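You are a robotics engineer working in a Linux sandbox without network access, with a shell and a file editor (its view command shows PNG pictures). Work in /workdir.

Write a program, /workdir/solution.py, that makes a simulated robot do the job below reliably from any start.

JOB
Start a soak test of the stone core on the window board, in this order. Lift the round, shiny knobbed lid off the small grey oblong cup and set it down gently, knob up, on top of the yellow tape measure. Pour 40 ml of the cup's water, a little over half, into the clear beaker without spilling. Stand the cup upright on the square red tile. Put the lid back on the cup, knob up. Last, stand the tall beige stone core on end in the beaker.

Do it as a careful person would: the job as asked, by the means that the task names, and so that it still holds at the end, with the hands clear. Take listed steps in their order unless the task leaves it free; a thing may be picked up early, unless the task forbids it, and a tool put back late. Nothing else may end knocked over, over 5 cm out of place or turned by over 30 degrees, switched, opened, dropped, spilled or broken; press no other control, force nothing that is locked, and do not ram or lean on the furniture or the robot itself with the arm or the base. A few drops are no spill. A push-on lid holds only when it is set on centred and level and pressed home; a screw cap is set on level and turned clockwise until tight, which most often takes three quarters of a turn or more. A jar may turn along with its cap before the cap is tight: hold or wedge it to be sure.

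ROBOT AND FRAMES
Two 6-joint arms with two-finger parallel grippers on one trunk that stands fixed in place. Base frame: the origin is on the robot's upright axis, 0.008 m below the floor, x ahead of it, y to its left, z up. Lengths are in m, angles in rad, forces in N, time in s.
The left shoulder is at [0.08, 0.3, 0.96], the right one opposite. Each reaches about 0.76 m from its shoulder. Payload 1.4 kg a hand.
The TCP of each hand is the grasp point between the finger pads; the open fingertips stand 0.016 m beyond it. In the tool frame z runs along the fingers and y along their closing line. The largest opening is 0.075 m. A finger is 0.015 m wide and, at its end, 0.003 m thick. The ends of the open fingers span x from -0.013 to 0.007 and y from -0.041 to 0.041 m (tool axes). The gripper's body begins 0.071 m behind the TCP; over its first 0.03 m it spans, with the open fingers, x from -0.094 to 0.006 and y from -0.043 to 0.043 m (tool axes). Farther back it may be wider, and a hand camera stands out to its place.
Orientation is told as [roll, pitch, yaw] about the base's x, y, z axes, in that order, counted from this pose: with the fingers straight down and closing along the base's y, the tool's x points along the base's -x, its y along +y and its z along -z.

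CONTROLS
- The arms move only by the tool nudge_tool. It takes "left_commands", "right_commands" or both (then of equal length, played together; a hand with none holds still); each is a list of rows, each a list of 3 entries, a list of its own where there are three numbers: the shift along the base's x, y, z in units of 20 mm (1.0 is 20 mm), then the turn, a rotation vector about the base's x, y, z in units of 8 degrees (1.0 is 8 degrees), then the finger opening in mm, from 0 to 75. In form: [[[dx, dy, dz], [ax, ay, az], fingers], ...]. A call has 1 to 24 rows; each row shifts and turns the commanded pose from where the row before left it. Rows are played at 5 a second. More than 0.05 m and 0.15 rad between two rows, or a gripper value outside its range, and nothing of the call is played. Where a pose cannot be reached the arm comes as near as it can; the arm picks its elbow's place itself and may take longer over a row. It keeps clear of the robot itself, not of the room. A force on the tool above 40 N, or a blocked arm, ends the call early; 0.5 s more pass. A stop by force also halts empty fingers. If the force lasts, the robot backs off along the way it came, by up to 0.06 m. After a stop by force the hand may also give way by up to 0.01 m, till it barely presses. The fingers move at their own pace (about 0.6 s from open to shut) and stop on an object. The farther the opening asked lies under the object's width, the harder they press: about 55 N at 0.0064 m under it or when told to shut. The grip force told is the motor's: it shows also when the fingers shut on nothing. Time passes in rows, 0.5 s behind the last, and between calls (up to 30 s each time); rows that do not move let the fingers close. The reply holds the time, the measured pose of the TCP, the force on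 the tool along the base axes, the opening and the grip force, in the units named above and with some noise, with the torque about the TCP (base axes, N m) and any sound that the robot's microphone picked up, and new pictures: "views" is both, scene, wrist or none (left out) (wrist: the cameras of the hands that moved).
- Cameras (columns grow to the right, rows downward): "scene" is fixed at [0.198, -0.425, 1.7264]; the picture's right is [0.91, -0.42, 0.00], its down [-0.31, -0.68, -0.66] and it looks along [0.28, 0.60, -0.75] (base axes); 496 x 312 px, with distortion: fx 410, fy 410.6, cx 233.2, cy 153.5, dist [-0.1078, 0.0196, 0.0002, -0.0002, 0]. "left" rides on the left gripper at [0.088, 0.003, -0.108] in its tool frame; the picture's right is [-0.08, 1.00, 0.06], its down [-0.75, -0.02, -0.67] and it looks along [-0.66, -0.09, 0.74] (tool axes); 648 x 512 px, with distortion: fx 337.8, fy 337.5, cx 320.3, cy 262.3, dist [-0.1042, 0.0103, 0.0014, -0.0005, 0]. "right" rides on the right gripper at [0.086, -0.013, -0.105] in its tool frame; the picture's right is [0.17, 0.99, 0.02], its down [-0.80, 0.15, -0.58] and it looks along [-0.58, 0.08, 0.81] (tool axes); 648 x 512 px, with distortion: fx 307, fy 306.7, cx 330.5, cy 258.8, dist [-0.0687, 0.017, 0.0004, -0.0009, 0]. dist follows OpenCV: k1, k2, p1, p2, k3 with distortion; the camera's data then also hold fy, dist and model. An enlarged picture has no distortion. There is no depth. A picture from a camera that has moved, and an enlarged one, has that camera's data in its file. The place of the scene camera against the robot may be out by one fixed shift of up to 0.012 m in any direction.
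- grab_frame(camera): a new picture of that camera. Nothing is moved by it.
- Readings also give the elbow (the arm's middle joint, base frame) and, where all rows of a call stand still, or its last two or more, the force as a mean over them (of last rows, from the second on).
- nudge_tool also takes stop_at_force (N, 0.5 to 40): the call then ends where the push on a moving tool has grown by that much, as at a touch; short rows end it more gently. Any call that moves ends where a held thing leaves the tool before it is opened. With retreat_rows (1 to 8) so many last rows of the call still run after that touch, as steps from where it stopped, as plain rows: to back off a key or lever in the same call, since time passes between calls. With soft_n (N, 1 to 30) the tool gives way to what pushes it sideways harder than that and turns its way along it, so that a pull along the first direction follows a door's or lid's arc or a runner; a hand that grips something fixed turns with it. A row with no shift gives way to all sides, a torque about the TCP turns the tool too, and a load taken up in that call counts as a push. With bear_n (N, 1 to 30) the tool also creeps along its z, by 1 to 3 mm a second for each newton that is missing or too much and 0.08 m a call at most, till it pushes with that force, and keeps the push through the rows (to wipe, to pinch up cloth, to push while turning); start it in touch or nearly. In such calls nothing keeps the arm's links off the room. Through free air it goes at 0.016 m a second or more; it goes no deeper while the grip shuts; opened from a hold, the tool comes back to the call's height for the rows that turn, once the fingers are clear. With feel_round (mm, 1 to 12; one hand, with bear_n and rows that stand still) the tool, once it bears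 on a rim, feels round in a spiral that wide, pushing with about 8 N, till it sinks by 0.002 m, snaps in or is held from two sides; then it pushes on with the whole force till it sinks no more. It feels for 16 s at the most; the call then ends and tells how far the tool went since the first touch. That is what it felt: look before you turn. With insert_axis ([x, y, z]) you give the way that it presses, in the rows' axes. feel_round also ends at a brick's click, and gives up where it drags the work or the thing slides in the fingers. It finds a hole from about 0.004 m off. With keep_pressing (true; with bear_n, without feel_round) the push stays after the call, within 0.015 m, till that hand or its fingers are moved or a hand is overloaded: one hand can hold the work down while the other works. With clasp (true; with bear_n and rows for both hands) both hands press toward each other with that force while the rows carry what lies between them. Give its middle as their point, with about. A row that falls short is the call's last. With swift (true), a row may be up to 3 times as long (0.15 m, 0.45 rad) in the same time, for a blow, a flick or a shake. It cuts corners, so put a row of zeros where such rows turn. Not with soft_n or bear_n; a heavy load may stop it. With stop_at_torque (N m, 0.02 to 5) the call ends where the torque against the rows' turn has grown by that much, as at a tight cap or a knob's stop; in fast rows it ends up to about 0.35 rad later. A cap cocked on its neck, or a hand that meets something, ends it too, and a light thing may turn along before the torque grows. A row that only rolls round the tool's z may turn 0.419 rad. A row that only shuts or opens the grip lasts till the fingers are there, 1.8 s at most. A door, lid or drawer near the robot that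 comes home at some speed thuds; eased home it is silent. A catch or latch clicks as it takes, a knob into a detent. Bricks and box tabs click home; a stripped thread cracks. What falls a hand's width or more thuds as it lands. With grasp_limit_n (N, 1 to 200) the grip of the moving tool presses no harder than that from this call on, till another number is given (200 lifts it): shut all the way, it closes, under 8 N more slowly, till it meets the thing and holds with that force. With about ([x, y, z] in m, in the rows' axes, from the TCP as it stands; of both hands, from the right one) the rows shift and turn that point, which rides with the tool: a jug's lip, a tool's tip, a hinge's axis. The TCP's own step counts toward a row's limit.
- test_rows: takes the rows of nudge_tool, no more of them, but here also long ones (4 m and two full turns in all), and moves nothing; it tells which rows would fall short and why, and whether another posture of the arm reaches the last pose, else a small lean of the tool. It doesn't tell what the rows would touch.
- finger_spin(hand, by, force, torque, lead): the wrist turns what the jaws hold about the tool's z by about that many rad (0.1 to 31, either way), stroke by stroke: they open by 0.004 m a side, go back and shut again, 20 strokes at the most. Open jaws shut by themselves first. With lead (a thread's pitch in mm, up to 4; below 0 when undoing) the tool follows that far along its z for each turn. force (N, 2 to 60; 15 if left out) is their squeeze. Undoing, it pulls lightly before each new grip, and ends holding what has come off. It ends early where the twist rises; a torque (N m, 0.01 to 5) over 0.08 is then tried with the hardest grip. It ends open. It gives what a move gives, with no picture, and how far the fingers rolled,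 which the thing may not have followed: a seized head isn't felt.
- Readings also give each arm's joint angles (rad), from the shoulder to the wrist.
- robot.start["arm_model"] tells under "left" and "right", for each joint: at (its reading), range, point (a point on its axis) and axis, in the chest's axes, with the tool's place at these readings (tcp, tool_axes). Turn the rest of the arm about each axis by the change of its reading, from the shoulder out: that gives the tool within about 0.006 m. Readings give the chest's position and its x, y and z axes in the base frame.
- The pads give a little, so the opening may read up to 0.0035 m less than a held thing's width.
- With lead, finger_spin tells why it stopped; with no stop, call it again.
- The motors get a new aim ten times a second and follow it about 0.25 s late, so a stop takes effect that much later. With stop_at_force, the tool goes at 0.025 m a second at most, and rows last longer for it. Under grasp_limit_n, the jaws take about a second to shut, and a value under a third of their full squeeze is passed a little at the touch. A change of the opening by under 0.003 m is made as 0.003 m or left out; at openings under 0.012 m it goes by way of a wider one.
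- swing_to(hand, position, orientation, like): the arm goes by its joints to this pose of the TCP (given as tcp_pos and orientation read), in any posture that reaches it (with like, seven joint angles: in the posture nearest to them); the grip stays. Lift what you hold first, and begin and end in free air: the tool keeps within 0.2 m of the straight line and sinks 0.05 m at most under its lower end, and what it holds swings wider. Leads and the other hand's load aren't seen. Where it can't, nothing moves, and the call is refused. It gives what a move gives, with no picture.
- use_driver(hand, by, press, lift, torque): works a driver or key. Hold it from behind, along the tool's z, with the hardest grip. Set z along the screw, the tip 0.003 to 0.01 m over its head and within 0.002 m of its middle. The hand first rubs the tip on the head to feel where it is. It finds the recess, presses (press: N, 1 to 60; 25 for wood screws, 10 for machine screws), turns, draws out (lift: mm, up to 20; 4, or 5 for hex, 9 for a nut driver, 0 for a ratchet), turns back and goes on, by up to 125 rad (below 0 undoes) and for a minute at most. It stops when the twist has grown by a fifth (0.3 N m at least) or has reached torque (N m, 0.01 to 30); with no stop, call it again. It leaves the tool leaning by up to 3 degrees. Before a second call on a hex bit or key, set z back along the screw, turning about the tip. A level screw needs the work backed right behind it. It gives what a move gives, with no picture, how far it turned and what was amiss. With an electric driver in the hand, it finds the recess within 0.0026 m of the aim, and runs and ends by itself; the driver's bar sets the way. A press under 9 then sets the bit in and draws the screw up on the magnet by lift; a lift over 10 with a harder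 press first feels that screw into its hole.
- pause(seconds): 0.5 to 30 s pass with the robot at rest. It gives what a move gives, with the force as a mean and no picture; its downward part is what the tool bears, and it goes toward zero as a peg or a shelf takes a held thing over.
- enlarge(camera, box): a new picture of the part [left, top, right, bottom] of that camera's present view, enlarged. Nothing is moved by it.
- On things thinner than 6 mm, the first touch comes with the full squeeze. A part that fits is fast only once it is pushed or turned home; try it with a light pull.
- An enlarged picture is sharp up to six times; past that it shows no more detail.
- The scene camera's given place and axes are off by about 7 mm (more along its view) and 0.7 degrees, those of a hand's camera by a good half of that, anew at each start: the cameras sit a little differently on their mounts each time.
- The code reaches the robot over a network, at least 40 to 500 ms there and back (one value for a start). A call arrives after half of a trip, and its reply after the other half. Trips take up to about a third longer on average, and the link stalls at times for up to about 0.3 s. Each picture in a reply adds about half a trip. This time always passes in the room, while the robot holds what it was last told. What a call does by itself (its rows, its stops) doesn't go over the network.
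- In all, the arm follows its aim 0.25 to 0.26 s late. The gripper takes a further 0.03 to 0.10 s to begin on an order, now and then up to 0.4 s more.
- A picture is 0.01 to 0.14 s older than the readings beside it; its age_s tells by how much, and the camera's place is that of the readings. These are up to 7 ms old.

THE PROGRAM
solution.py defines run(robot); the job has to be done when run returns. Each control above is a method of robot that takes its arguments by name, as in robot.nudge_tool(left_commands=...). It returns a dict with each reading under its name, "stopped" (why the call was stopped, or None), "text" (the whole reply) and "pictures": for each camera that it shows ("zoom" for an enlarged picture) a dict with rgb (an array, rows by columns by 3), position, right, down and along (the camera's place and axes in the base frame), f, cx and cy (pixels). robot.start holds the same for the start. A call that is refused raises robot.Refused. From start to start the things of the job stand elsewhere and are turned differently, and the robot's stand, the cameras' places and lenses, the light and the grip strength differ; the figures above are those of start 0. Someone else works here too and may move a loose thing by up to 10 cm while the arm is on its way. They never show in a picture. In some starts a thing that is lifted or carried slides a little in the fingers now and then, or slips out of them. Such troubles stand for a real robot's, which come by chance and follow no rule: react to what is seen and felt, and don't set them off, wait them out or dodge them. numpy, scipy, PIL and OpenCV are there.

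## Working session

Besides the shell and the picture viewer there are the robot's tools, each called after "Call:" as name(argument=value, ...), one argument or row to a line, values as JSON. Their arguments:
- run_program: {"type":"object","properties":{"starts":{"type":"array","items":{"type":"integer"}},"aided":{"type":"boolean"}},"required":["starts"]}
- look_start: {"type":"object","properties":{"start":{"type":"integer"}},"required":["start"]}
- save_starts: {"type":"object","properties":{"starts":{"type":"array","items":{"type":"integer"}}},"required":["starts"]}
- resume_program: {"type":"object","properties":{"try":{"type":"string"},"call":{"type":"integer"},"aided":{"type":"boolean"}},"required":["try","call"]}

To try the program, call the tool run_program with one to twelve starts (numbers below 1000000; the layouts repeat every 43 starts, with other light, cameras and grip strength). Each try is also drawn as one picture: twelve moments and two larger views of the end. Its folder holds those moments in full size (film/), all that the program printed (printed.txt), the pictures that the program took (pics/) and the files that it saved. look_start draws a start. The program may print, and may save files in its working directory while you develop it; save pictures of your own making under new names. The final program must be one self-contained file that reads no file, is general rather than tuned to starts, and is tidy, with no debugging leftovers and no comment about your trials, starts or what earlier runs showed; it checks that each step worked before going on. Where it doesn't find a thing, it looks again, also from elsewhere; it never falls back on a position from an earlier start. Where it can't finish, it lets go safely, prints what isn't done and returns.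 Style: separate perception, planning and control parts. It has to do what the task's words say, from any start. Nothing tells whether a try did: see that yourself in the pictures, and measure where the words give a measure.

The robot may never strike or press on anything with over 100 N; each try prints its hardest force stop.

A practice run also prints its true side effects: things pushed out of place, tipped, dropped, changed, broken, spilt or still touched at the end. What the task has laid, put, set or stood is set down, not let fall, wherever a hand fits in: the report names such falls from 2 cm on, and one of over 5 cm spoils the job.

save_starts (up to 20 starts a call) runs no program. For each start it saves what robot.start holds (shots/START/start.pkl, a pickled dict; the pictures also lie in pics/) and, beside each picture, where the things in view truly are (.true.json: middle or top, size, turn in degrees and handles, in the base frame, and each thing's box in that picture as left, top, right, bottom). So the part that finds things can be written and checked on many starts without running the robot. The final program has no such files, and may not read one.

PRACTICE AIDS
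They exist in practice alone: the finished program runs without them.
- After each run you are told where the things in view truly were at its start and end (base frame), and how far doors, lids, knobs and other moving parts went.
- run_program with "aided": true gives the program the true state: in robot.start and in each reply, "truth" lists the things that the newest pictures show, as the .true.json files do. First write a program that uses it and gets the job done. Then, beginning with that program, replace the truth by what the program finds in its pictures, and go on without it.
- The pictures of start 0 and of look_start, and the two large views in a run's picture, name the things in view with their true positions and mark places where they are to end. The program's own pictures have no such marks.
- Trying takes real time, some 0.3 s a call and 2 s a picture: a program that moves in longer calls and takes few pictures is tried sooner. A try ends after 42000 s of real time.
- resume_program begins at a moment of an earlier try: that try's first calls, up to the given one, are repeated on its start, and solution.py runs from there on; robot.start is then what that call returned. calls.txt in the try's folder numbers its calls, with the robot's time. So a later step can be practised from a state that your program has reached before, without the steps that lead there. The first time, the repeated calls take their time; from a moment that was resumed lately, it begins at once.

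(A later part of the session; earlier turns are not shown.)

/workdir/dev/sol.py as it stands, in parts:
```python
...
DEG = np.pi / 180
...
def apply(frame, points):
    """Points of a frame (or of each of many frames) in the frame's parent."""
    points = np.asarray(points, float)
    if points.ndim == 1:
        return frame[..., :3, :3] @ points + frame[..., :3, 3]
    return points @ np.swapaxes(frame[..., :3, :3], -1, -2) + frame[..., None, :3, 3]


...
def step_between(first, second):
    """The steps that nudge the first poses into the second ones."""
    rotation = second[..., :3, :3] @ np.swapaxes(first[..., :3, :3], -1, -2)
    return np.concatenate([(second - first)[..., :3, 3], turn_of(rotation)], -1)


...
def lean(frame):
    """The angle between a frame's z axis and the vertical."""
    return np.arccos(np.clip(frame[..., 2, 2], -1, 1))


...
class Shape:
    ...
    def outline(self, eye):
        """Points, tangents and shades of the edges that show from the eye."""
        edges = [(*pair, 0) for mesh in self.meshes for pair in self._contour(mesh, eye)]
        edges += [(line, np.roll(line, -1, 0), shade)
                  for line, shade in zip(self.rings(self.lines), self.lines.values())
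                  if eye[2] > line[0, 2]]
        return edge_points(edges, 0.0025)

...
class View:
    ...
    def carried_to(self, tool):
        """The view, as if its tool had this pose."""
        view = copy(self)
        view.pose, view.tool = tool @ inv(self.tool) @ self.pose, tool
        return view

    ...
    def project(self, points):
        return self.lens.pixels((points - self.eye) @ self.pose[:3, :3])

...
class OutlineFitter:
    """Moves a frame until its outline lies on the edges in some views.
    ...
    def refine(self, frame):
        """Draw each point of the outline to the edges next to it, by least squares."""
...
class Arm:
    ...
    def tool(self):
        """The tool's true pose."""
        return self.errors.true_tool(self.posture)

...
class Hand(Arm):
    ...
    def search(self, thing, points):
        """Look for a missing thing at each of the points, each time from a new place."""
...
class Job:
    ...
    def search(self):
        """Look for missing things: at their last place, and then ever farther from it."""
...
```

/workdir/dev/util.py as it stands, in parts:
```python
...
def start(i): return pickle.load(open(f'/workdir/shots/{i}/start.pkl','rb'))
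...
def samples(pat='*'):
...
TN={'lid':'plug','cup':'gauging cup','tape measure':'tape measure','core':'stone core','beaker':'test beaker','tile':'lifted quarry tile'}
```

```bash
cd /workdir; cut -c1-420 runs/020_start21/trace.txt | head -12; for s in 57 15 16 18 20 22 24; do echo "== $s"; grep -n "!!" runs/020_start$s/trace.txt | cut -c1-220; done; cat tmp/i5.py; cat tmp/i6.py; cat tmp/s1.py
```

```text
[1 1s]    mv r 1 at [ 237 -461 1034] err [-0.7  0.6 -1.9] [ 0.3  0.4 -0. ] open 30.4
[2 2s] !! TEXT ['time_s: 2.0']
[2 2s] >> left back_off cpu 1
[3 3s]    mv l 3 at [ 304  297 1033] err [-0.8  0.3 -1.9] [ 0.   0.4 -0. ] open 75.0
[4 4s]    mv r 1 at [ 231 -460 1033] err [-0.1  0.1 -0.1] [-0. -0.  0.] open 30.4
[5 5s] !! TEXT ['time_s: 5.0']
[5 5s] >> left back_off cpu 1
[6 6s]    mv l 3 at [ 304  297 1033] err [-0.8  0.3 -1.9] [ 0.   0.4 -0. ] open 75.0
[7 7s]    mv r 1 at [ 224 -458 1032] err [-0. -0.  0.] [0.1 0.  0. ] open 30.4
[8 8s] !! TEXT ['time_s: 7.9']
[8 8s] >> left back_off cpu 1
[9 9s]    mv l 3 at [ 304  297 1033] err [-0.8  0.3 -1.9] [ 0.   0.4 -0. ] open 75.0
== 57
== 15
197:[137 195s] !! STOPPED stopped in row 5 (left hand): the held thing left the tool; the commanded pose is now the measured one ['time_s: 194.8', 'stopped in row 5 (left hand): the held thing left the tool; the commande
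198:[137 195s] !! TROUBLE in take the left arm stopped: stopped in row 5 (left hand): the held thing left the tool; the commanded pose is now the measured one
== 16
== 18
== 20
== 22
185:[130 199s] !! TRUE MOVE test beaker [0.512, 0.192, 0.911] [0.517, 0.191, 0.914] 5
191:[133 201s] !! TRUE MOVE test beaker [0.517, 0.191, 0.914] [0.513, 0.192, 0.911] 0
203:[141 211s] !! TRUE MOVE stone core [0.517, 0.191, 0.944] [0.524, 0.191, 0.942] 0
== 24
import sys; sys.path.insert(0,'/workdir/dev')
from util import *; from sol import *
best={}
for name,S,u in samples(sys.argv[1]):
    v=u['view']; b=S.beaker
    if norm(S.core.foot-b.foot)<.015 and not u['held']:
        P=apply(b.pose,ring(.02,.04)); sh=v.sees(P).mean(); d=norm(v.eye-b.foot)
        if sh>.6 and (name not in best or d<best[name][0]): best[name]=(d,v,b,u['n'])
ims=[]
def level(V):
    return brentq(lambda h:np.pi*h*((.0351+.0135*h)**2-.0277**2)-V,0,.08)+.0026
for name,(d,v,b,n) in best.items():
    a=bearing(v.eye-b.foot)+np.r_[np.linspace(-.15,.15,8),np.linspace(1,1.2,5),np.linspace(-1,-1.2,5)]
    P=np.vstack([b.foot+np.c_[.036*np.cos(a),.036*np.sin(a),0*a+level(V*ML)] for V in(0,30,40,50)]+[b.foot+ring(.03,.04,count=4)])
    im=crop(v,P,520,14); cv2.putText(im,'%s %d'%(name,n),(3,20),0,.7,(255,255,0),2); ims.append(im)
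sheet(ims,3,'tmp/a.png')
import sys; sys.path.insert(0,'/workdir/dev')
from util import *; from sol import *
np.set_printoptions(precision=1,suppress=True,linewidth=200)
best={}; poured={}
for name,S,u in samples(sys.argv[1]):
    v=u['view']; b=S.beaker; c=S.cup
    if lean(c.pose)>50*DEG:
        poured[name]=1; down=-c.pose[2,:3]; lip=apply(c.pose,HOLLOW.rim); lip=lip[lip[:,2].argmin()]; h=bearing(c.pose[:3,2]); g=inv(u['grip'][0])
        print(name,u['n'],'tilt %.1f side %.0f heading %.0f (board) cap %.1f'%(lean(c.pose)/DEG,bearing(down)/DEG,(h-bearing(S.board.frame[:3,0]))/DEG,HOLLOW.capacity(c.pose[:3,:3])/ML),'lip',1000*(lip-b.top)@about(2,h),'grasp',1000*g[:3,3],'%.0f'%(180-lean(g)/DEG))
    if name in poured and lean(c.pose)<.2:
        P=apply(b.pose,np.r_[ring(0,.06),ring(0,.11)]); sh=v.sees(P,S.screens()).mean(); d=norm(v.eye-b.foot)-sh*.4
        if (name not in best or d<best[name][0]): best[name]=(d,v,b,u['n'])
ims=[]
for name,(d,v,b,n) in best.items():
    im=crop(v,b.foot+ring(.03,.11),520,0,False); cv2.putText(im,'%s %d'%(name,n),(3,20),0,.7,(255,255,0),2); ims.append(im)
sheet(ims,3,'tmp/a.png')
"""dump seat() and update() samples by replaying runs with their own code: tmp/ups{n}_{s}.pkl"""
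import sys,types,importlib; sys.path.insert(0,'/workdir/dev')
from util import *
from copy import deepcopy,copy
cv2.setNumThreads(1)
n=int(sys.argv[1])
for s in eval(sys.argv[2]):
    src=open(f'runs/{n:03d}_start{s}/solution.py').read(); sol=types.ModuleType('sol'); sys.modules['sol']=sol
    exec(src.split('import pickle as _pk')[0],sol.__dict__)
    if 'def _dry' in src: exec('def _dry'+src.split('def _dry')[1],sol.__dict__)
    sol._say=lambda *a:None; sol.print=lambda *a:None
    st=sol.seat; up=sol.Scene.update; ups=[]; G=[None]
    def seat_(v,t,g):
        r=st(v,t,g); G[0]=(g,r); return r
    def update(self,v,held=None):
        state=lambda:{t.name:(t.pose.copy(),t.missing) for t in self.things}
        before=state(); r=up(self,v,held); w=copy(v); w.__dict__.pop('tones',None)
        ups.append(dict(n=R.n,view=deepcopy(w),held=held and held.name,grip=held and G[0],before=before,after=state(),truth=deepcopy(R.truth))); return r
    sol.seat=seat_; sol.Scene.update=update; R=Replay(n,s); J=sol.Job(R)
    try: J.run()
    except (StopIteration,AssertionError) as e: print('ended',repr(e))
    print(s,R.n,len(ups)); pickle.dump((J.scene.board,J.scene.tape.shape.size,ups),open(f'tmp/ups{n}_{s}.pkl','wb'))
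```

```bash
cd /workdir && export OMP_NUM_THREADS=1; (python3 tmp/s1.py 20 "[57,15,16,18]" & python3 tmp/s1.py 20 "[20,22,24]"; wait) 2>&1 | grep -v Warn; sed -n 165,215p runs/020_start22/trace.txt | cut -c1-260; python3 - <<'EOF'
import sys; sys.path.insert(0,'dev')
from util import *
import glob
np.set_printoptions(precision=2,suppress=True,linewidth=200)
for s in sorted(int(x.split('/')[1]) for x in glob.glob('shots/*')):
    d=start(s); print(s,np.array(d['right_tcp_pos']),np.array(d['right_joint angles'])[[0,1,3,4]],np.array(d['left_tcp_pos']),end=' | ' if s%2==0 else '\n')
print(d['arm_model']['right']['range'])
EOF
```

```text
20 139 35
22 176 44
24 134 35
57 131 35
15 175 44
16 132 35
18 146 35
[119 180s]      align False [0. 0. 0.] [0. 0. 0.]
[119 180s]    look H:core 65/97 [-0.1 -0.4 -1.2][ 0.5  0.  -0.2]
[119 180s]      vs truth core [14 -6 -5] tilt 1.9/2
[120 182s]    mv l 7 at [ 577 -151 1062] err [0.2 0.4 9.3] [-0.5 -0.7  0. ] open 54.7
[121 182s]      align False [0. 0. 0.] [0. 0. 0.]
[121 182s]    look H:core 65/96 [ 0.  -0.4 -1.2][ 0.5  0.  -0.2]
[121 182s]      vs truth core [  6 -10  -3] tilt 0.6/1
[121 182s] >> left put cpu 21
[121 182s] >> left inspect beaker cpu 21
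[123 189s]    mv l 25 at [364 160 979] err [ 1.1 -1.3  4.3] [-0.4 -0.7 -0.2] open 54.7
[124 189s]      align True [ 0.8 -0.1  1.2] [-0.  -0.2  0.1]
[124 189s]    look H:core 60/94 [-0.1  0.4  7.8][-0.5 -3.6  0.1] +beak 100/59 [-2.7  1.1 -0.3]
[124 189s]      vs truth beak [16 -6 -4] core [10 -3 -2] tilt 14.6/10
[125 193s]    mv l 15 at [ 526  185 1106] err [1.3 0.3 5.3] [-0.3 -0.7  0.1] open 54.7
[126 195s]    mv l 3 at [ 526  185 1101] err [1.  1.3 3.3] [-0.4 -0.6  0.3] open 54.7
[127 195s]      align False [0. 0. 0.] [0. 0. 0.]
[127 195s]    look H:core 60/96 [-0.1  0.4  8.1][-0.5 -3.6  0.1]
[127 195s]      vs truth core [11 -5 -4] tilt 0.6/5
[128 196s]    mv l 1 at [ 526  185 1101] err [-0.6 -0.3 -1.8] [ 0.   0.3 -0.3] open 54.7
[129 197s]    mv l 1 at [ 526  185 1101] err [ 0.8 -0.7  1.3] [ 0.1 -0.2 -0.1] open 54.7
[130 199s] !! TRUE MOVE test beaker [0.512, 0.192, 0.911] [0.517, 0.191, 0.914] 5
[130 199s]    mv l 6 at [ 526  185 1061] err [ 1.8 -0.8 17.1] [-0.9 -3.1  0.2] open 54.7
[131 199s]      align False [0. 0. 0.] [0. 0. 0.]
[131 199s]    look H:core 64/97 [0.  0.4 8.4][ 0.1 -3.9  0.1]
[131 199s]      vs truth core [12 -5 -4] tilt 3.3/8
[132 200s]    mv l 1 at [ 526  185 1061] err [ 1.8 -0.7 16.4] [-0.9 -3.2  0.1] open 54.7
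[133 201s] !! TRUE MOVE test beaker [0.517, 0.191, 0.914] [0.513, 0.192, 0.911] 0
[133 201s]    mv l 1 at [ 526  185 1061] err [ -4.1   0.4 -22.9] [ 1.   3.6 -0.1] open 54.7
[134 202s]    mv l 1 at [ 526  185 1061] err [ -0.1  -0.9 -10.6] [ 0.2  1.9 -0.3] open 54.7
[135 203s]    mv l 1 at [ 526  185 1061] err [-0.6 -0.5 -3.3] [ 0.1  0.4 -0. ] open 54.7
[136 204s]    mv l 1 at [ 526  185 1061] err [-0.  -0.1  0.6] [ 0.1  0.  -0.1] open 54.7
[137 206s]    mv l 7 at [ 526  185 1004] err [0.  0.2 0.1] [ 0.2 -0.2  0. ] open 54.7
[138 206s]      align False [0. 0. 0.] [0. 0. 0.]
[138 206s]    look H:core 60/94 [0.1 0.5 7.5][-0.5 -3.4  0.1] +beak 30/90 [ 3.6  0.7 -0.7]
[138 206s]      vs truth beak [13 -6 -4] core [12 -5 -3] tilt 0.3/4
[139 208s]    mv l 5 at [526 185 993] err [-0.2 -0.4  6.2] [-0.1 -1.  -0. ] open 54.7
[139 208s] >> left let_go cpu 22
[140 210s]    mv l 4 at [526 185 993] err [ 1.2 -0.7  8.4] [-0.2 -1.5 -0.2] open 54.7
[141 211s] !! TRUE MOVE stone core [0.517, 0.191, 0.944] [0.524, 0.191, 0.942] 0
[141 211s]    mv l 1 at [526 185 993] err [ 1.1 -1.1  8.8] [-0.2 -1.6 -0.2] open 69.5
[142 213s]    mv l 8 at [ 457  185 1004] err [ 0.4 -1.1 -0. ] [ 0.1  0.3 -0.2] open 69.5
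[142 213s] >> left inspect core cpu 22
[143 216s]    mv l 7 at [ 454  203 1021] err [-0.1  0.2 -0.1] [0.  0.2 0.1] open 69.5
[144 216s]      align True [-0.5  0.  -0.7] [ 0.   0.2 -0. ]
[144 216s]    look +lid 49/75 [1.7 0.7 0.3] .cup 21/72 [1.2 0.9 0.3] +tape 100/88 [-0.  -0.5  0.1] +core 100/80 [3.2 1.1 0.1] +beak 74/77 [5.2 0.6 0.5]
[144 216s]      vs truth lid [18 -5 -3] tape [13 -5 -3] core [10 -5 -4] beak [15 -6 -3]
[144 216s] >> left inspect cup cpu 22
[145 218s]    mv l 5 at [ 422  229 1017] err [ 0.5 -0.2  0.1] [-0.1  0.2  0.2] open 69.5
[146 218s]    look +lid 100/78 [-1.8 -0.6  0.8] +cup 70/77 [0.3 0.9 0.4] +tape 100/91 [-0.5  0.3  0.5] +core 80/90 [13.5 -2.4 -0.2] +beak 76/69 [-0.3  0.   0.4] +tile 46/95 [-0.3  0.5  0.5]
[146 218s]      vs truth lid [16 -5 -3] cup [16 -5 -3] tape [13 -5 -2] core [24 -8 -4] beak [14 -6 -3] tile [16 -5 -3]
[146 218s] == move left core to beaker pitch 60 cost 0.8
0 [ 0.3  -0.25  0.88] [0.19 0.13 2.07 0.94] [0.3  0.3  0.89] | 1 [ 0.3  -0.3   0.88] [0.   0.14 2.07 0.94] [0.3  0.3  0.89]
2 [ 0.24 -0.46  1.03] [-0.63  0.03  1.59  1.54] [0.31 0.3  1.03] | 3 [ 0.29 -0.38  0.88] [-0.27  0.13  2.08  0.93] [0.29 0.38 0.88]
4 [ 0.24 -0.46  1.03] [-0.63  0.02  1.58  1.51] [0.3  0.3  1.03] | 5 [ 0.31 -0.3   1.03] [-0.01 -0.37  1.94  1.07] [0.31 0.3  1.03]
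6 [ 0.4  -0.3   0.88] [-0.01  0.47  1.63  1.05] [0.39 0.3  0.89] | 7 [ 0.29 -0.38  0.88] [-0.27  0.13  2.08  0.93] [0.31 0.3  0.88]
8 [ 0.23 -0.46  1.03] [-0.63  0.02  1.58  1.54] [0.31 0.3  1.03] | 9 [ 0.39 -0.22  1.04] [ 0.19 -0.04  1.67  0.99] [0.31 0.3  1.03]
10 [ 0.29 -0.38  0.88] [-0.27  0.13  2.08  0.93] [0.31 0.3  0.89] | 11 [ 0.4  -0.3   0.88] [-0.01  0.47  1.63  1.04] [0.4  0.3  0.89]
12 [ 0.31 -0.3   0.88] [0.   0.14 2.07 0.93] [0.39 0.3  0.89] | 13 [ 0.24 -0.46  1.03] [-0.63  0.02  1.58  1.53] [0.31 0.3  1.03]
14 [ 0.39 -0.22  0.89] [0.21 0.46 1.64 1.04] [0.3  0.3  0.89] | 15 [ 0.3  -0.3   0.88] [0.01 0.14 2.07 0.94] [0.31 0.3  0.88]
16 [ 0.31 -0.3   0.88] [-0.01  0.14  2.06  0.93] [0.31 0.3  0.89] | 17 [ 0.31 -0.3   0.88] [-0.    0.14  2.07  0.93] [0.4  0.3  0.89]
18 [ 0.3  -0.3   0.88] [-0.01  0.14  2.07  0.95] [0.31 0.3  0.88] | 19 [ 0.39 -0.22  0.89] [0.21 0.46 1.64 1.04] [0.31 0.3  0.89]
20 [ 0.3  -0.24  0.88] [0.19 0.13 2.07 0.94] [0.3  0.3  0.89] | 21 [ 0.24 -0.46  1.03] [-0.63  0.02  1.58  1.53] [0.3  0.3  1.03]
22 [ 0.39 -0.22  0.89] [0.21 0.46 1.64 1.04] [0.3  0.3  0.89] | 23 [ 0.31 -0.3   0.88] [-0.01  0.14  2.07  0.93] [0.4  0.3  0.89]
24 [ 0.29 -0.38  0.88] [-0.27  0.13  2.08  0.93] [0.31 0.3  0.88] | 25 [ 0.3  -0.24  0.88] [0.2  0.13 2.07 0.93] [0.29 0.38 0.88]
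26 [ 0.24 -0.46  1.03] [-0.63  0.02  1.58  1.53] [0.31 0.3  1.03] | 27 [ 0.39 -0.22  1.03] [ 0.19 -0.04  1.68  1.  ] [0.31 0.3  1.03]
28 [ 0.4  -0.3   0.88] [-0.01  0.47  1.63  1.04] [0.31 0.3  0.89] | 29 [ 0.4  -0.3   0.88] [-0.01  0.47  1.63  1.04] [0.4  0.3  0.89]
30 [ 0.31 -0.3   0.88] [-0.01  0.14  2.07  0.94] [0.3  0.24 0.88] | 31 [ 0.3  -0.24  0.88] [0.19 0.13 2.07 0.93] [0.31 0.3  0.89]
32 [ 0.38 -0.22  0.89] [0.21 0.46 1.64 1.05] [0.4  0.3  0.89] | 43 [ 0.3  -0.24  0.88] [0.19 0.13 2.08 0.94] [0.3  0.3  0.89]
44 [ 0.3  -0.3   0.88] [-0.    0.14  2.07  0.94] [0.31 0.3  0.89] | 50 [ 0.29 -0.38  0.88] [-0.27  0.13  2.08  0.93] [0.31 0.3  0.88] | 54 [ 0.4  -0.3   0.88] [-0.    0.47  1.63  1.04] [0.4  0.3  0.88] | 86 [ 0.3  -0.25  0.88] [0.19 0.13 2.07 0.94] [0.3  0.3  0.89] | [[-2.58309, 3.01942], [-1.53589, 2.05949], [0.0, 0.0], [0.03491, 3.05433], [-1.53589, 1.53589], [0.03491, 3.10669], [-2.05949, 2.05949]]
```

```bash
cd /workdir && export OMP_NUM_THREADS=1; cat tmp/j1.py; grep -n "def samples" -A16 dev/util.py; grep -n "class Fit" -B1 -A95 src/30_views.py
```

```text
import sys; sys.path.insert(0,'/workdir/dev')
from util import *; from sol import *
cv2.setNumThreads(1); np.set_printoptions(precision=1,suppress=True); last={}; R=[]
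for name,S,u in samples(sys.argv[1]):
    if not u['held']: last.pop(name,None); continue
    if name=='16_6' and u['n']>42: continue
    t=[t for t in S.things if t.name==u['held']][0]; grip=u['grip'][0]
    if name=='17_10' and 53<u['n']<72: grip=g10
    g10=grip
    view, shape = u['view'].carried_to(np.eye(4)), t.shape
    freedoms = np.diag([0.004, 0.0005, 0.004, 0.015, 0.06, 0.015])
    freedoms[3:, :3] = np.cross(freedoms[3:, 3:], grip[:3, 3])
    fitter = OutlineFitter(shape.outline, [view], freedoms)
    fit = fitter.fit(grip); still=OutlineFitter(shape.outline, [view], freedoms/15).refine(grip)
    c=apply(inv(u['view'].tool),np.array(u['truth'][TN[t.name]]['centre'])); dc=c-last.get(name,c); last[name]=c
    d=lambda f:(step_between(grip,f.pose)*[1000,1000,1000,1/DEG,1/DEG,1/DEG])[[0,2,4]]
    R.append((t.name,still.merit))
    if still.merit<.82*fit.merit or norm(d(still)[:2])>1.8: print(name,u['n'],t.name,'still %.2f'%still.merit,d(still),'fit %.2f'%fit.merit,d(fit),'ratio %.2f'%(still.merit/fit.merit),'true',dc*1000)
for k in('lid','cup','core'): print(k,100*np.percentile([m for n,m in R if n==k],[0,5,25,50]))
112:def samples(pat='*'):
113-    "yields (run name, Scene as after the look, sample)"
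114-    import glob,sol
115-    for f in sorted(glob.glob(f'/workdir/tmp/ups{pat}.pkl')):
116-        B,size,ups=pickle.load(open(f,'rb'))
117-        for u in ups:
118-            S=sol.Scene(B); S.tape.shape=sol.TAPE.scaled(size)
119-            for t in S.things: t.pose,t.missing=u['after'][t.name]
120-            yield f[16:-4],S,u
121-TN={'lid':'plug','cup':'gauging cup','tape measure':'tape measure','core':'stone core','beaker':'test beaker','tile':'lifted quarry tile'}
145-@dataclass
146:class Fit:
147-    """A fitted pose, with three measures from 0 to 1.
148-
149-    shown: the share of the outline in view. score: how clear and near the edges are along it.
150-    support: the share of it that has an edge, in the direction where that is least.
151-    """
152-    pose: np.ndarray
153-    shown: float = 0.0
154-    score: float = 0.0
155-    support: float = 0.0
156-
157-    @property
158-    def merit(self):
159-        return self.score * self.support
160-
161-    @classmethod
162-    def judged(cls, frame, shown, weights, normals):
163-        borne = normals[weights > 0.15]
164-        shares = np.linalg.solve(normals.T @ normals + 0.5 * np.eye(2), borne.T @ borne)
165-        return cls(frame, shown, np.minimum(weights, 1).mean(), np.linalg.eigvals(shares).real.min())
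166-
167-
168-def doubled(normals):
169-    """Directions as vectors of twice their angle, which are the same for both ways."""
170-    x, y = normals[..., 0], normals[..., 1]
171-    return np.stack([x * x - y * y, 2 * x * y], -1)
172-
173-
174-def grain(tones, blur):
175-    """The doubled direction across the edge at each pixel; nearly 1 long where it is clear."""
176-    tones = cv2.GaussianBlur(tones, (0, 0), blur)
177-    x, y = (cv2.Scharr(tones, -1, 1 - k, k, scale=blur / 32) for k in (0, 1))
178-    xx, yy, xy = (cv2.transform(a * b, np.ones((1, 3))) for a, b in ((x, x), (y, y), (x, y)))
179-    strength = xx + yy + 0.02**2
180-    return cv2.GaussianBlur(cv2.merge([(xx - yy) / strength, 2 * xy / strength]), (0, 0), blur)
181-
182-
183-class OutlineFitter:
184-    """Moves a frame until its outline lies on the edges in some views.
185-
186-    outline(eye) gives points and tangents in the frame. Each row of freedoms is a step that the
187-    frame may take, as long as it is likely to be. Screens hide parts of it; None hides nothing.
188-    """
189-
190-    def __init__(self, outline, views, freedoms, screens=()):
191-        self.outline, self.views, self.freedoms, self.screens = outline, views, freedoms, screens
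192-
193-    def fit(self, frame):
194-        """The best pose as far from the given one as the freedoms let it be."""
195-        return max(self.refine(frame), self.refine(self._search(frame)), key=lambda fit: fit.score)
196-
197-    def _sightings(self, frame):
198-        for view in self.views:
199-            points, tangents, shades = self.outline(apply(inv(frame), view.eye))
200-            points, tangents = apply(frame, points), tangents @ frame[:3, :3].T
201-            seen = (view.lens.frames(view.project(points)) if self.screens is None
202-                    else view.sees(points, self.screens))
203-            if seen.sum() >= 10:
204-                yield view, (points[seen], tangents[seen], shades[seen]), seen.mean()
205-
206-    def _search(self, frame):
207-        """Try many poses, widely at first and then around the best."""
208-        random, best = np.random.default_rng(0), np.zeros(len(self.freedoms))
209-        reach = norm(self.freedoms[:, :3], axis=1).max()
210-        for spread in (1.0, 0.3):
211-            tries = best + spread * random.standard_normal((400, len(best)))
212-            moves = nudged(frame, tries @ self.freedoms) @ inv(frame)
213-            scores = -0.2 * (tries**2).sum(1)
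214-            for view, (points, tangents, _), _ in self._sightings(frame):
215-                points, tangents = points[::2], tangents[::2]
216-                blur = max(0.8, spread * reach * view.scale(frame[:3, 3]) / 7)
217-                pixels = np.clip(view.project(apply(moves, points)), 0, view.lens.size - 1)
218-                (left, top), (right, bottom) = np.int32([pixels.min((0, 1)), pixels.max((0, 1))])
219-                found = sample(grain(view.tones[top:bottom + 2, left:right + 2], blur),
220-                               pixels - [left, top])
221-                scores += (found * doubled(view.normals(points, tangents))).sum((1, 2))
222-            best = tries[scores.argmax()]
223-        return nudged(frame, best @ self.freedoms)
224-
225-    def refine(self, frame):
226-        """Draw each point of the outline to the edges next to it, by least squares."""
227-        fit, taken = Fit(frame), np.zeros(len(self.freedoms))
228-        for widths in ((2.5, 2.5, 2, 2, 1.5), (1.5, 1.2, 1, 1, 1)):
229-            sightings = list(self._sightings(frame))
230-            if not sightings:
231-                return fit
232-            probes = [EdgeProbe(view, outline, 6) for view, outline, _ in sightings]
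233-            slopes = [probe.slopes(frame[:3, 3], self.freedoms) for probe in probes]
234-            step = np.zeros(len(taken))
235-            for width in widths:
236-                matrix, vector, found = np.eye(len(taken)), -taken, []
237-                for probe, slope in zip(probes, slopes):
238-                    offsets, weights = probe.nearest(slope @ step, width)
239-                    found.append(weights)
240-                    weights = weights / (weights + 0.3)
241-                    matrix = matrix + slope.T @ (slope * weights[:, None])
```

```bash
cd /workdir && export OMP_NUM_THREADS=1; cat > tmp/j3.py <<'EOF'
import sys; sys.path.insert(0,'/workdir/dev')
from util import *; from sol import *
cv2.setNumThreads(1); np.set_printoptions(precision=0,suppress=True,linewidth=200); first={}; R=[]
for name,S,u in samples(sys.argv[1]):
    if not u['held']: first.pop(name,None); continue
    if name=='16_6' and u['n']>42: continue
    t=[t for t in S.things if t.name==u['held']][0]; grip=u['grip'][0]
    if name=='17_10' and 53<u['n']<72: grip=g10
    g10=grip
    view, shape = u['view'].carried_to(np.eye(4)), t.shape
    freedoms = np.diag([0.004, 0.0005, 0.004, 0.015, 0.06, 0.015])
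    freedoms[3:, :3] = np.cross(freedoms[3:, 3:], grip[:3, 3])
    fitter = OutlineFitter(shape.outline, [view], freedoms)
    fit = fitter.fit(grip); still=OutlineFitter(shape.outline, [view], freedoms/15).refine(grip)
    c=apply(inv(u['view'].tool),np.array(u['truth'][TN[t.name]]['centre'])); dc=c-first.get(name,c); first[name]=c
    d=lambda f:(step_between(grip,f.pose)*[1000,1000,1000,1/DEG,1/DEG,1/DEG])[[0,2,4]]
    points = shape.outline(apply(inv(grip), view.eye))[0]
    px = norm(np.median(view.project(apply(fit.pose, points)) - view.project(apply(grip, points)),0))
    eye=apply(inv(grip),view.eye)[2]-shape.height
    if px>3 or abs(d(fit)[2])>2: print(name,u['n'],t.name,'still %.2f fit %.2f'%(still.merit,fit.merit),d(fit),'px %.0f ratio %.2f eye %.0f'%(px,still.merit/fit.merit,1000*eye),'true',dc*1000,'tilt %.0f>%.0f/%d'%(lean(u['view'].tool@grip)/DEG,lean(u['view'].tool@fit.pose)/DEG,u['truth'][TN[t.name]]['tilt']))
EOF
(python3 tmp/j3.py "20_*" > tmp/o1.txt & python3 tmp/j3.py "1[67]_*" > tmp/o2.txt; wait); cat tmp/o1.txt tmp/o2.txt
```

```text
20_15 154 core still 0.48 fit 0.83 [ 2. -0. -0.] px 5 ratio 0.57 eye -41 true [2. 1. 0.] tilt 0>0/0
20_15 156 core still 0.44 fit 0.80 [ 2. -0.  0.] px 5 ratio 0.55 eye -41 true [-1. -2.  0.] tilt 1>1/1
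20_15 159 core still 0.53 fit 0.88 [ 2. -0. -0.] px 5 ratio 0.60 eye -41 true [ 0. -1.  0.] tilt 1>1/0
20_15 162 core still 0.11 fit 0.86 [7. 2. 0.] px 18 ratio 0.13 eye -41 true [ 5. -0.  2.] tilt 0>0/0
20_18 54 cup still 0.06 fit 0.68 [-1. -1. -1.] px 5 ratio 0.08 eye -10 true [0. 0. 0.] tilt 0>1/0
20_18 66 cup still 0.35 fit 0.69 [-3.  2. -3.] px 2 ratio 0.51 eye -9 true [-3.  2. -1.] tilt 1>3/3
20_18 69 cup still 0.32 fit 0.64 [-3.  2. -3.] px 3 ratio 0.50 eye -9 true [ 1.  0. -0.] tilt 1>4/3
20_18 116 core still 0.53 fit 0.80 [ 3. -0. -1.] px 9 ratio 0.66 eye -53 true [ 5. -0. -2.] tilt 4>4/4
20_18 119 core still 0.01 fit 0.85 [ 9.  0. -0.] px 27 ratio 0.01 eye -53 true [ 6. -1.  1.] tilt 0>0/0
20_20 54 cup still 0.14 fit 0.74 [-2.  0. -1.] px 6 ratio 0.19 eye -15 true [0. 0. 0.] tilt 0>2/0
20_22 57 cup still 0.18 fit 0.66 [-0. -1. -1.] px 5 ratio 0.28 eye -15 true [0. 0. 0.] tilt 0>1/0
20_22 59 cup still 0.64 fit 0.68 [1. 1. 2.] px 4 ratio 0.94 eye -14 true [-0. -1. -0.] tilt 2>1/1
20_22 69 cup still 0.50 fit 0.58 [-2.  2. -2.] px 3 ratio 0.87 eye -14 true [-4. 12. -2.] tilt 1>2/2
20_22 72 cup still 0.17 fit 0.58 [-3.  3. -3.] px 5 ratio 0.30 eye -14 true [-1.  1. -1.] tilt 1>4/4
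20_22 101 lid still 0.16 fit 0.56 [ 2.  3. -1.] px 6 ratio 0.29 eye 51 true [ 5. -4.  1.] tilt 1>2/1
20_22 124 core still 0.46 fit 0.76 [-0.  8. -4.] px 4 ratio 0.61 eye -79 true [  6. -11.  -2.] tilt 14>11/10
20_22 127 core still 0.54 fit 0.81 [-0.  8. -4.] px 4 ratio 0.66 eye -79 true [-6.  8. -1.] tilt 1>4/5
20_22 131 core still 0.55 fit 0.81 [ 0.  8. -4.] px 4 ratio 0.67 eye -79 true [-1.  0. -1.] tilt 3>7/8
20_22 138 core still 0.50 fit 0.71 [ 0.  7. -3.] px 4 ratio 0.70 eye -79 true [ 2. -0.  0.] tilt 0>3/4
20_24 56 cup still 0.15 fit 0.71 [-2. -0. -1.] px 7 ratio 0.21 eye -22 true [0. 0. 0.] tilt 1>2/1
16_11 83 cup still 0.35 fit 0.71 [-1.  0. -1.] px 3 ratio 0.49 eye -50 true [0. 0. 0.] tilt 0>1/1
16_12 54 cup still 0.26 fit 0.52 [-1. -1.  0.] px 5 ratio 0.51 eye -51 true [0. 0. 0.] tilt 0>1/1
16_12 60 cup still 0.59 fit 0.73 [-2.  1. -2.] px 0 ratio 0.81 eye -52 true [-2.  1. -1.] tilt 0>2/0
16_12 62 cup still 0.54 fit 0.60 [-1.  1. -2.] px 2 ratio 0.90 eye -53 true [ 2. -1.  3.] tilt 6>4/5
16_27 60 cup still 0.14 fit 0.68 [-0. -7.  2.] px 11 ratio 0.20 eye 45 true [-2.  1. -5.] tilt 0>1/1
16_27 106 core still 0.03 fit 0.81 [ 8.  3. -0.] px 25 ratio 0.04 eye -61 true [8. 1. 4.] tilt 5>5/4
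16_29 61 cup still 0.40 fit 0.70 [-2.  1. -1.] px 4 ratio 0.57 eye -57 true [0. 0. 0.] tilt 1>0/1
16_29 72 cup still 0.62 fit 0.68 [-1.  1.  4.] px 5 ratio 0.92 eye -57 true [ 1. -2. -2.] tilt 1>3/0
16_29 95 lid still 0.24 fit 0.39 [-2.  0. -1.] px 3 ratio 0.62 eye 3 true [-0.  2. -0.] tilt 1>1/0
16_32 87 cup still 0.16 fit 0.42 [-3.  0. -2.] px 5 ratio 0.39 eye 6 true [ 3. -1. -5.] tilt 1>2/2
16_32 145 core still 0.59 fit 0.84 [ 1. -1. -0.] px 4 ratio 0.70 eye -62 true [ 2.  4. -4.] tilt 0>1/1
16_5 82 cup still 0.25 fit 0.39 [ 0. -1.  0.] px 3 ratio 0.65 eye 16 true [ 5.  6. -3.] tilt 0>1/1
16_6 32 lid still 0.16 fit 0.18 [-4.  4. -4.] px 2 ratio 0.87 eye -17 true [-2. -1.  1.] tilt 0>4/0
16_6 42 lid still 0.17 fit 0.28 [ 2. -1.  7.] px 4 ratio 0.61 eye -17 true [-4. -8.  5.] tilt 1>7/1
16_9 59 cup still 0.63 fit 0.71 [1. 1. 2.] px 4 ratio 0.88 eye -3 true [-3. -0.  3.] tilt 1>3/1
16_9 111 core still 0.63 fit 0.85 [-0.  8. -3.] px 1 ratio 0.74 eye -98 true [-0.  3.  7.] tilt 23>20/19
16_9 114 core still 0.05 fit 0.86 [ 5.  6. -3.] px 16 ratio 0.05 eye -98 true [ 5. -1.  1.] tilt 1>4/5
17_0 129 cup still 0.61 fit 0.66 [1. 1. 3.] px 3 ratio 0.93 eye -16 true [ 1. -0.  0.] tilt 0>3/0
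17_0 131 cup still 0.34 fit 0.63 [-2. -1. -3.] px 4 ratio 0.55 eye -22 true [-1. -5. -0.] tilt 3>1/0
17_10 53 cup still 0.39 fit 0.72 [1. 1. 2.] px 1 ratio 0.54 eye 7 true [ 1.  1. -1.] tilt 0>2/1
17_10 55 cup still 0.33 fit 0.62 [2. 1. 4.] px 3 ratio 0.54 eye 7 true [-1.  0.  2.] tilt 1>4/1
17_10 58 cup still 0.30 fit 0.48 [ 0. -0.  3.] px 2 ratio 0.64 eye 7 true [-2.  2. -3.] tilt 43>45/43
17_10 60 cup still 0.18 fit 0.37 [-2. -2. -2.] px 6 ratio 0.49 eye 7 true [-0. -1.  1.] tilt 59>59/59
17_10 62 cup still 0.20 fit 0.40 [-2. -2. -2.] px 6 ratio 0.50 eye 7 true [-0.  1. -1.] tilt 59>59/58
17_10 64 cup still 0.22 fit 0.37 [-3. -1. -1.] px 7 ratio 0.61 eye 7 true [-0.  0.  1.] tilt 64>64/63
17_10 68 cup still 0.27 fit 0.61 [ 2. -1.  4.] px 1 ratio 0.45 eye 7 true [ 1. -2.  0.] tilt 1>3/2
17_10 71 cup still 0.27 fit 0.49 [ 3. -2.  4.] px 0 ratio 0.55 eye 7 true [ 1. -1. -1.] tilt 1>4/1
17_10 93 lid still 0.20 fit 0.51 [ 1.  3. -2.] px 6 ratio 0.40 eye 53 true [ 1. -2.  3.] tilt 1>2/2
17_6 31 lid still 0.21 fit 0.36 [ 2. -1.  6.] px 3 ratio 0.59 eye -18 true [0. 0. 0.] tilt 1>6/1
17_6 33 lid still 0.20 fit 0.35 [ 2. -1.  6.] px 3 ratio 0.57 eye -18 true [ 0.  0. -1.] tilt 0>6/0
17_6 62 cup still 0.31 fit 0.66 [-1. -0. -1.] px 4 ratio 0.46 eye -13 true [0. 0. 0.] tilt 0>1/0
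17_6 86 cup still 0.28 fit 0.65 [-0. -1.  0.] px 5 ratio 0.44 eye -26 true [-0. -0.  0.] tilt 1>1/1
17_6 93 cup still 0.35 fit 0.63 [-1. -0. -1.] px 3 ratio 0.56 eye -27 true [ 1.  1. -1.] tilt 59>59/59
17_6 102 cup still 0.55 fit 0.65 [2. 1. 2.] px 1 ratio 0.84 eye -24 true [-0.  4. -0.] tilt 2>1/1
```

```bash
cd /workdir && export OMP_NUM_THREADS=1; python3 - <<'EOF'
import glob,re,numpy as np
R={}
for f in sorted(glob.glob('runs/01[2467]*/trace.txt')+glob.glob('runs/02*/trace.txt')):
    sec=None; last=None
    for l in open(f):
        m=re.search(r'>> \w+ (take|put|pour|measure_water|let_go) ?(\w*)',l)
        if m: sec=m.group(1)+' '+m.group(2)
        m=re.search(r'mv . (\d+) at .*? err \[(.*?)\]',l)
        if m: last=(np.linalg.norm([float(x) for x in m.group(2).split()]),f[5:-10]+l[:5],int(m.group(1)))
        if ' look ' in l and last and sec: R.setdefault(sec,[]).append(last); last=None
for k,v in R.items():
    v.sort(); print(k,len(v),np.percentile([x[0] for x in v],[50,90]).round(1),[(round(a),b,c) for a,b,c in v[-4:]])
EOF
sed -i 's/HOLLOW.capacity(c.pose\[:3,:3\])\/ML/0/; s/lean(c.pose)>50\*DEG/lean(c.pose)>38*DEG/' tmp/i6.py; python3 tmp/i6.py "20_*"; cp tmp/a.png tmp/b.png; python3 tmp/i5.py "20_*"
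```

```text
take lid 257 [2.1 4.1] [(5, '012_start23[26 4', 5), (5, '017_start6[21 4', 9), (5, '016_start6[21 4', 9), (7, '016_start12[19 4', 12)]
put cpu 343 [2.8 5.8] [(10, '017_start6[64 1', 4), (11, '016_start9[110 ', 27), (17, '020_start22[130 ', 6), (18, '012_start5[78 1', 4)]
let_go cpu 168 [1.8 3.7] [(6, '014_start8[64 9', 4), (6, '016_start12[93 1', 8), (6, '012_start23[132 ', 4), (8, '012_start23[38 5', 8)]
take core 130 [3.6 9. ] [(13, '014_start17[134 ', 5), (16, '016_start11[138 ', 5), (17, '016_start9[105 ', 5), (58, '014_start9[102 ', 19)]
measure_water cpu 69 [1.5 2.7] [(3, '017_start4[40 7', 9), (3, '016_start32[102 ', 4), (3, '017_start0[71 1', 4), (4, '020_start15[70 1', 4)]
take cup 228 [ 2.6 13.2] [(308, '012_start17[67 1', 18), (308, '012_start17[77 1', 18), (309, '012_start17[51 8', 5), (309, '012_start17[58 1', 17)]
pour cpu 43 [2.7 4.4] [(5, '017_start6[92 1', 20), (5, '017_start4[56 1', 10), (5, '017_start6[94 1', 9), (6, '020_start22[61 9', 27)]
20_15 90 tilt 44.6 side -45 heading -87 (board) cap 0.0 lip [ 7.7  1.6 56.1] grasp [13.9  0.  53.7] 50
20_16 60 tilt 46.6 side -59 heading -67 (board) cap 0.0 lip [ 8.   1.1 55.5] grasp [-2.8  0.  63.9] 60
20_18 61 tilt 44.4 side -46 heading -78 (board) cap 0.0 lip [ 6.8  1.2 59.3] grasp [15.3  0.3 54.6] 49
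20_20 61 tilt 44.4 side -45 heading -66 (board) cap 0.0 lip [ 7.9  1.2 59. ] grasp [13.9  0.8 54.1] 49
20_22 65 tilt 44.5 side -45 heading -85 (board) cap 0.0 lip [ 6.8  1.4 56.8] grasp [15.4  0.3 53.8] 49
20_24 63 tilt 44.6 side -45 heading -70 (board) cap 0.0 lip [ 7.9  0.9 57.3] grasp [13.5  0.7 52.9] 49
20_57 61 tilt 44.2 side -45 heading -94 (board) cap 0.0 lip [ 7.2  1.2 58. ] grasp [11.8  0.  63.2] 50
```

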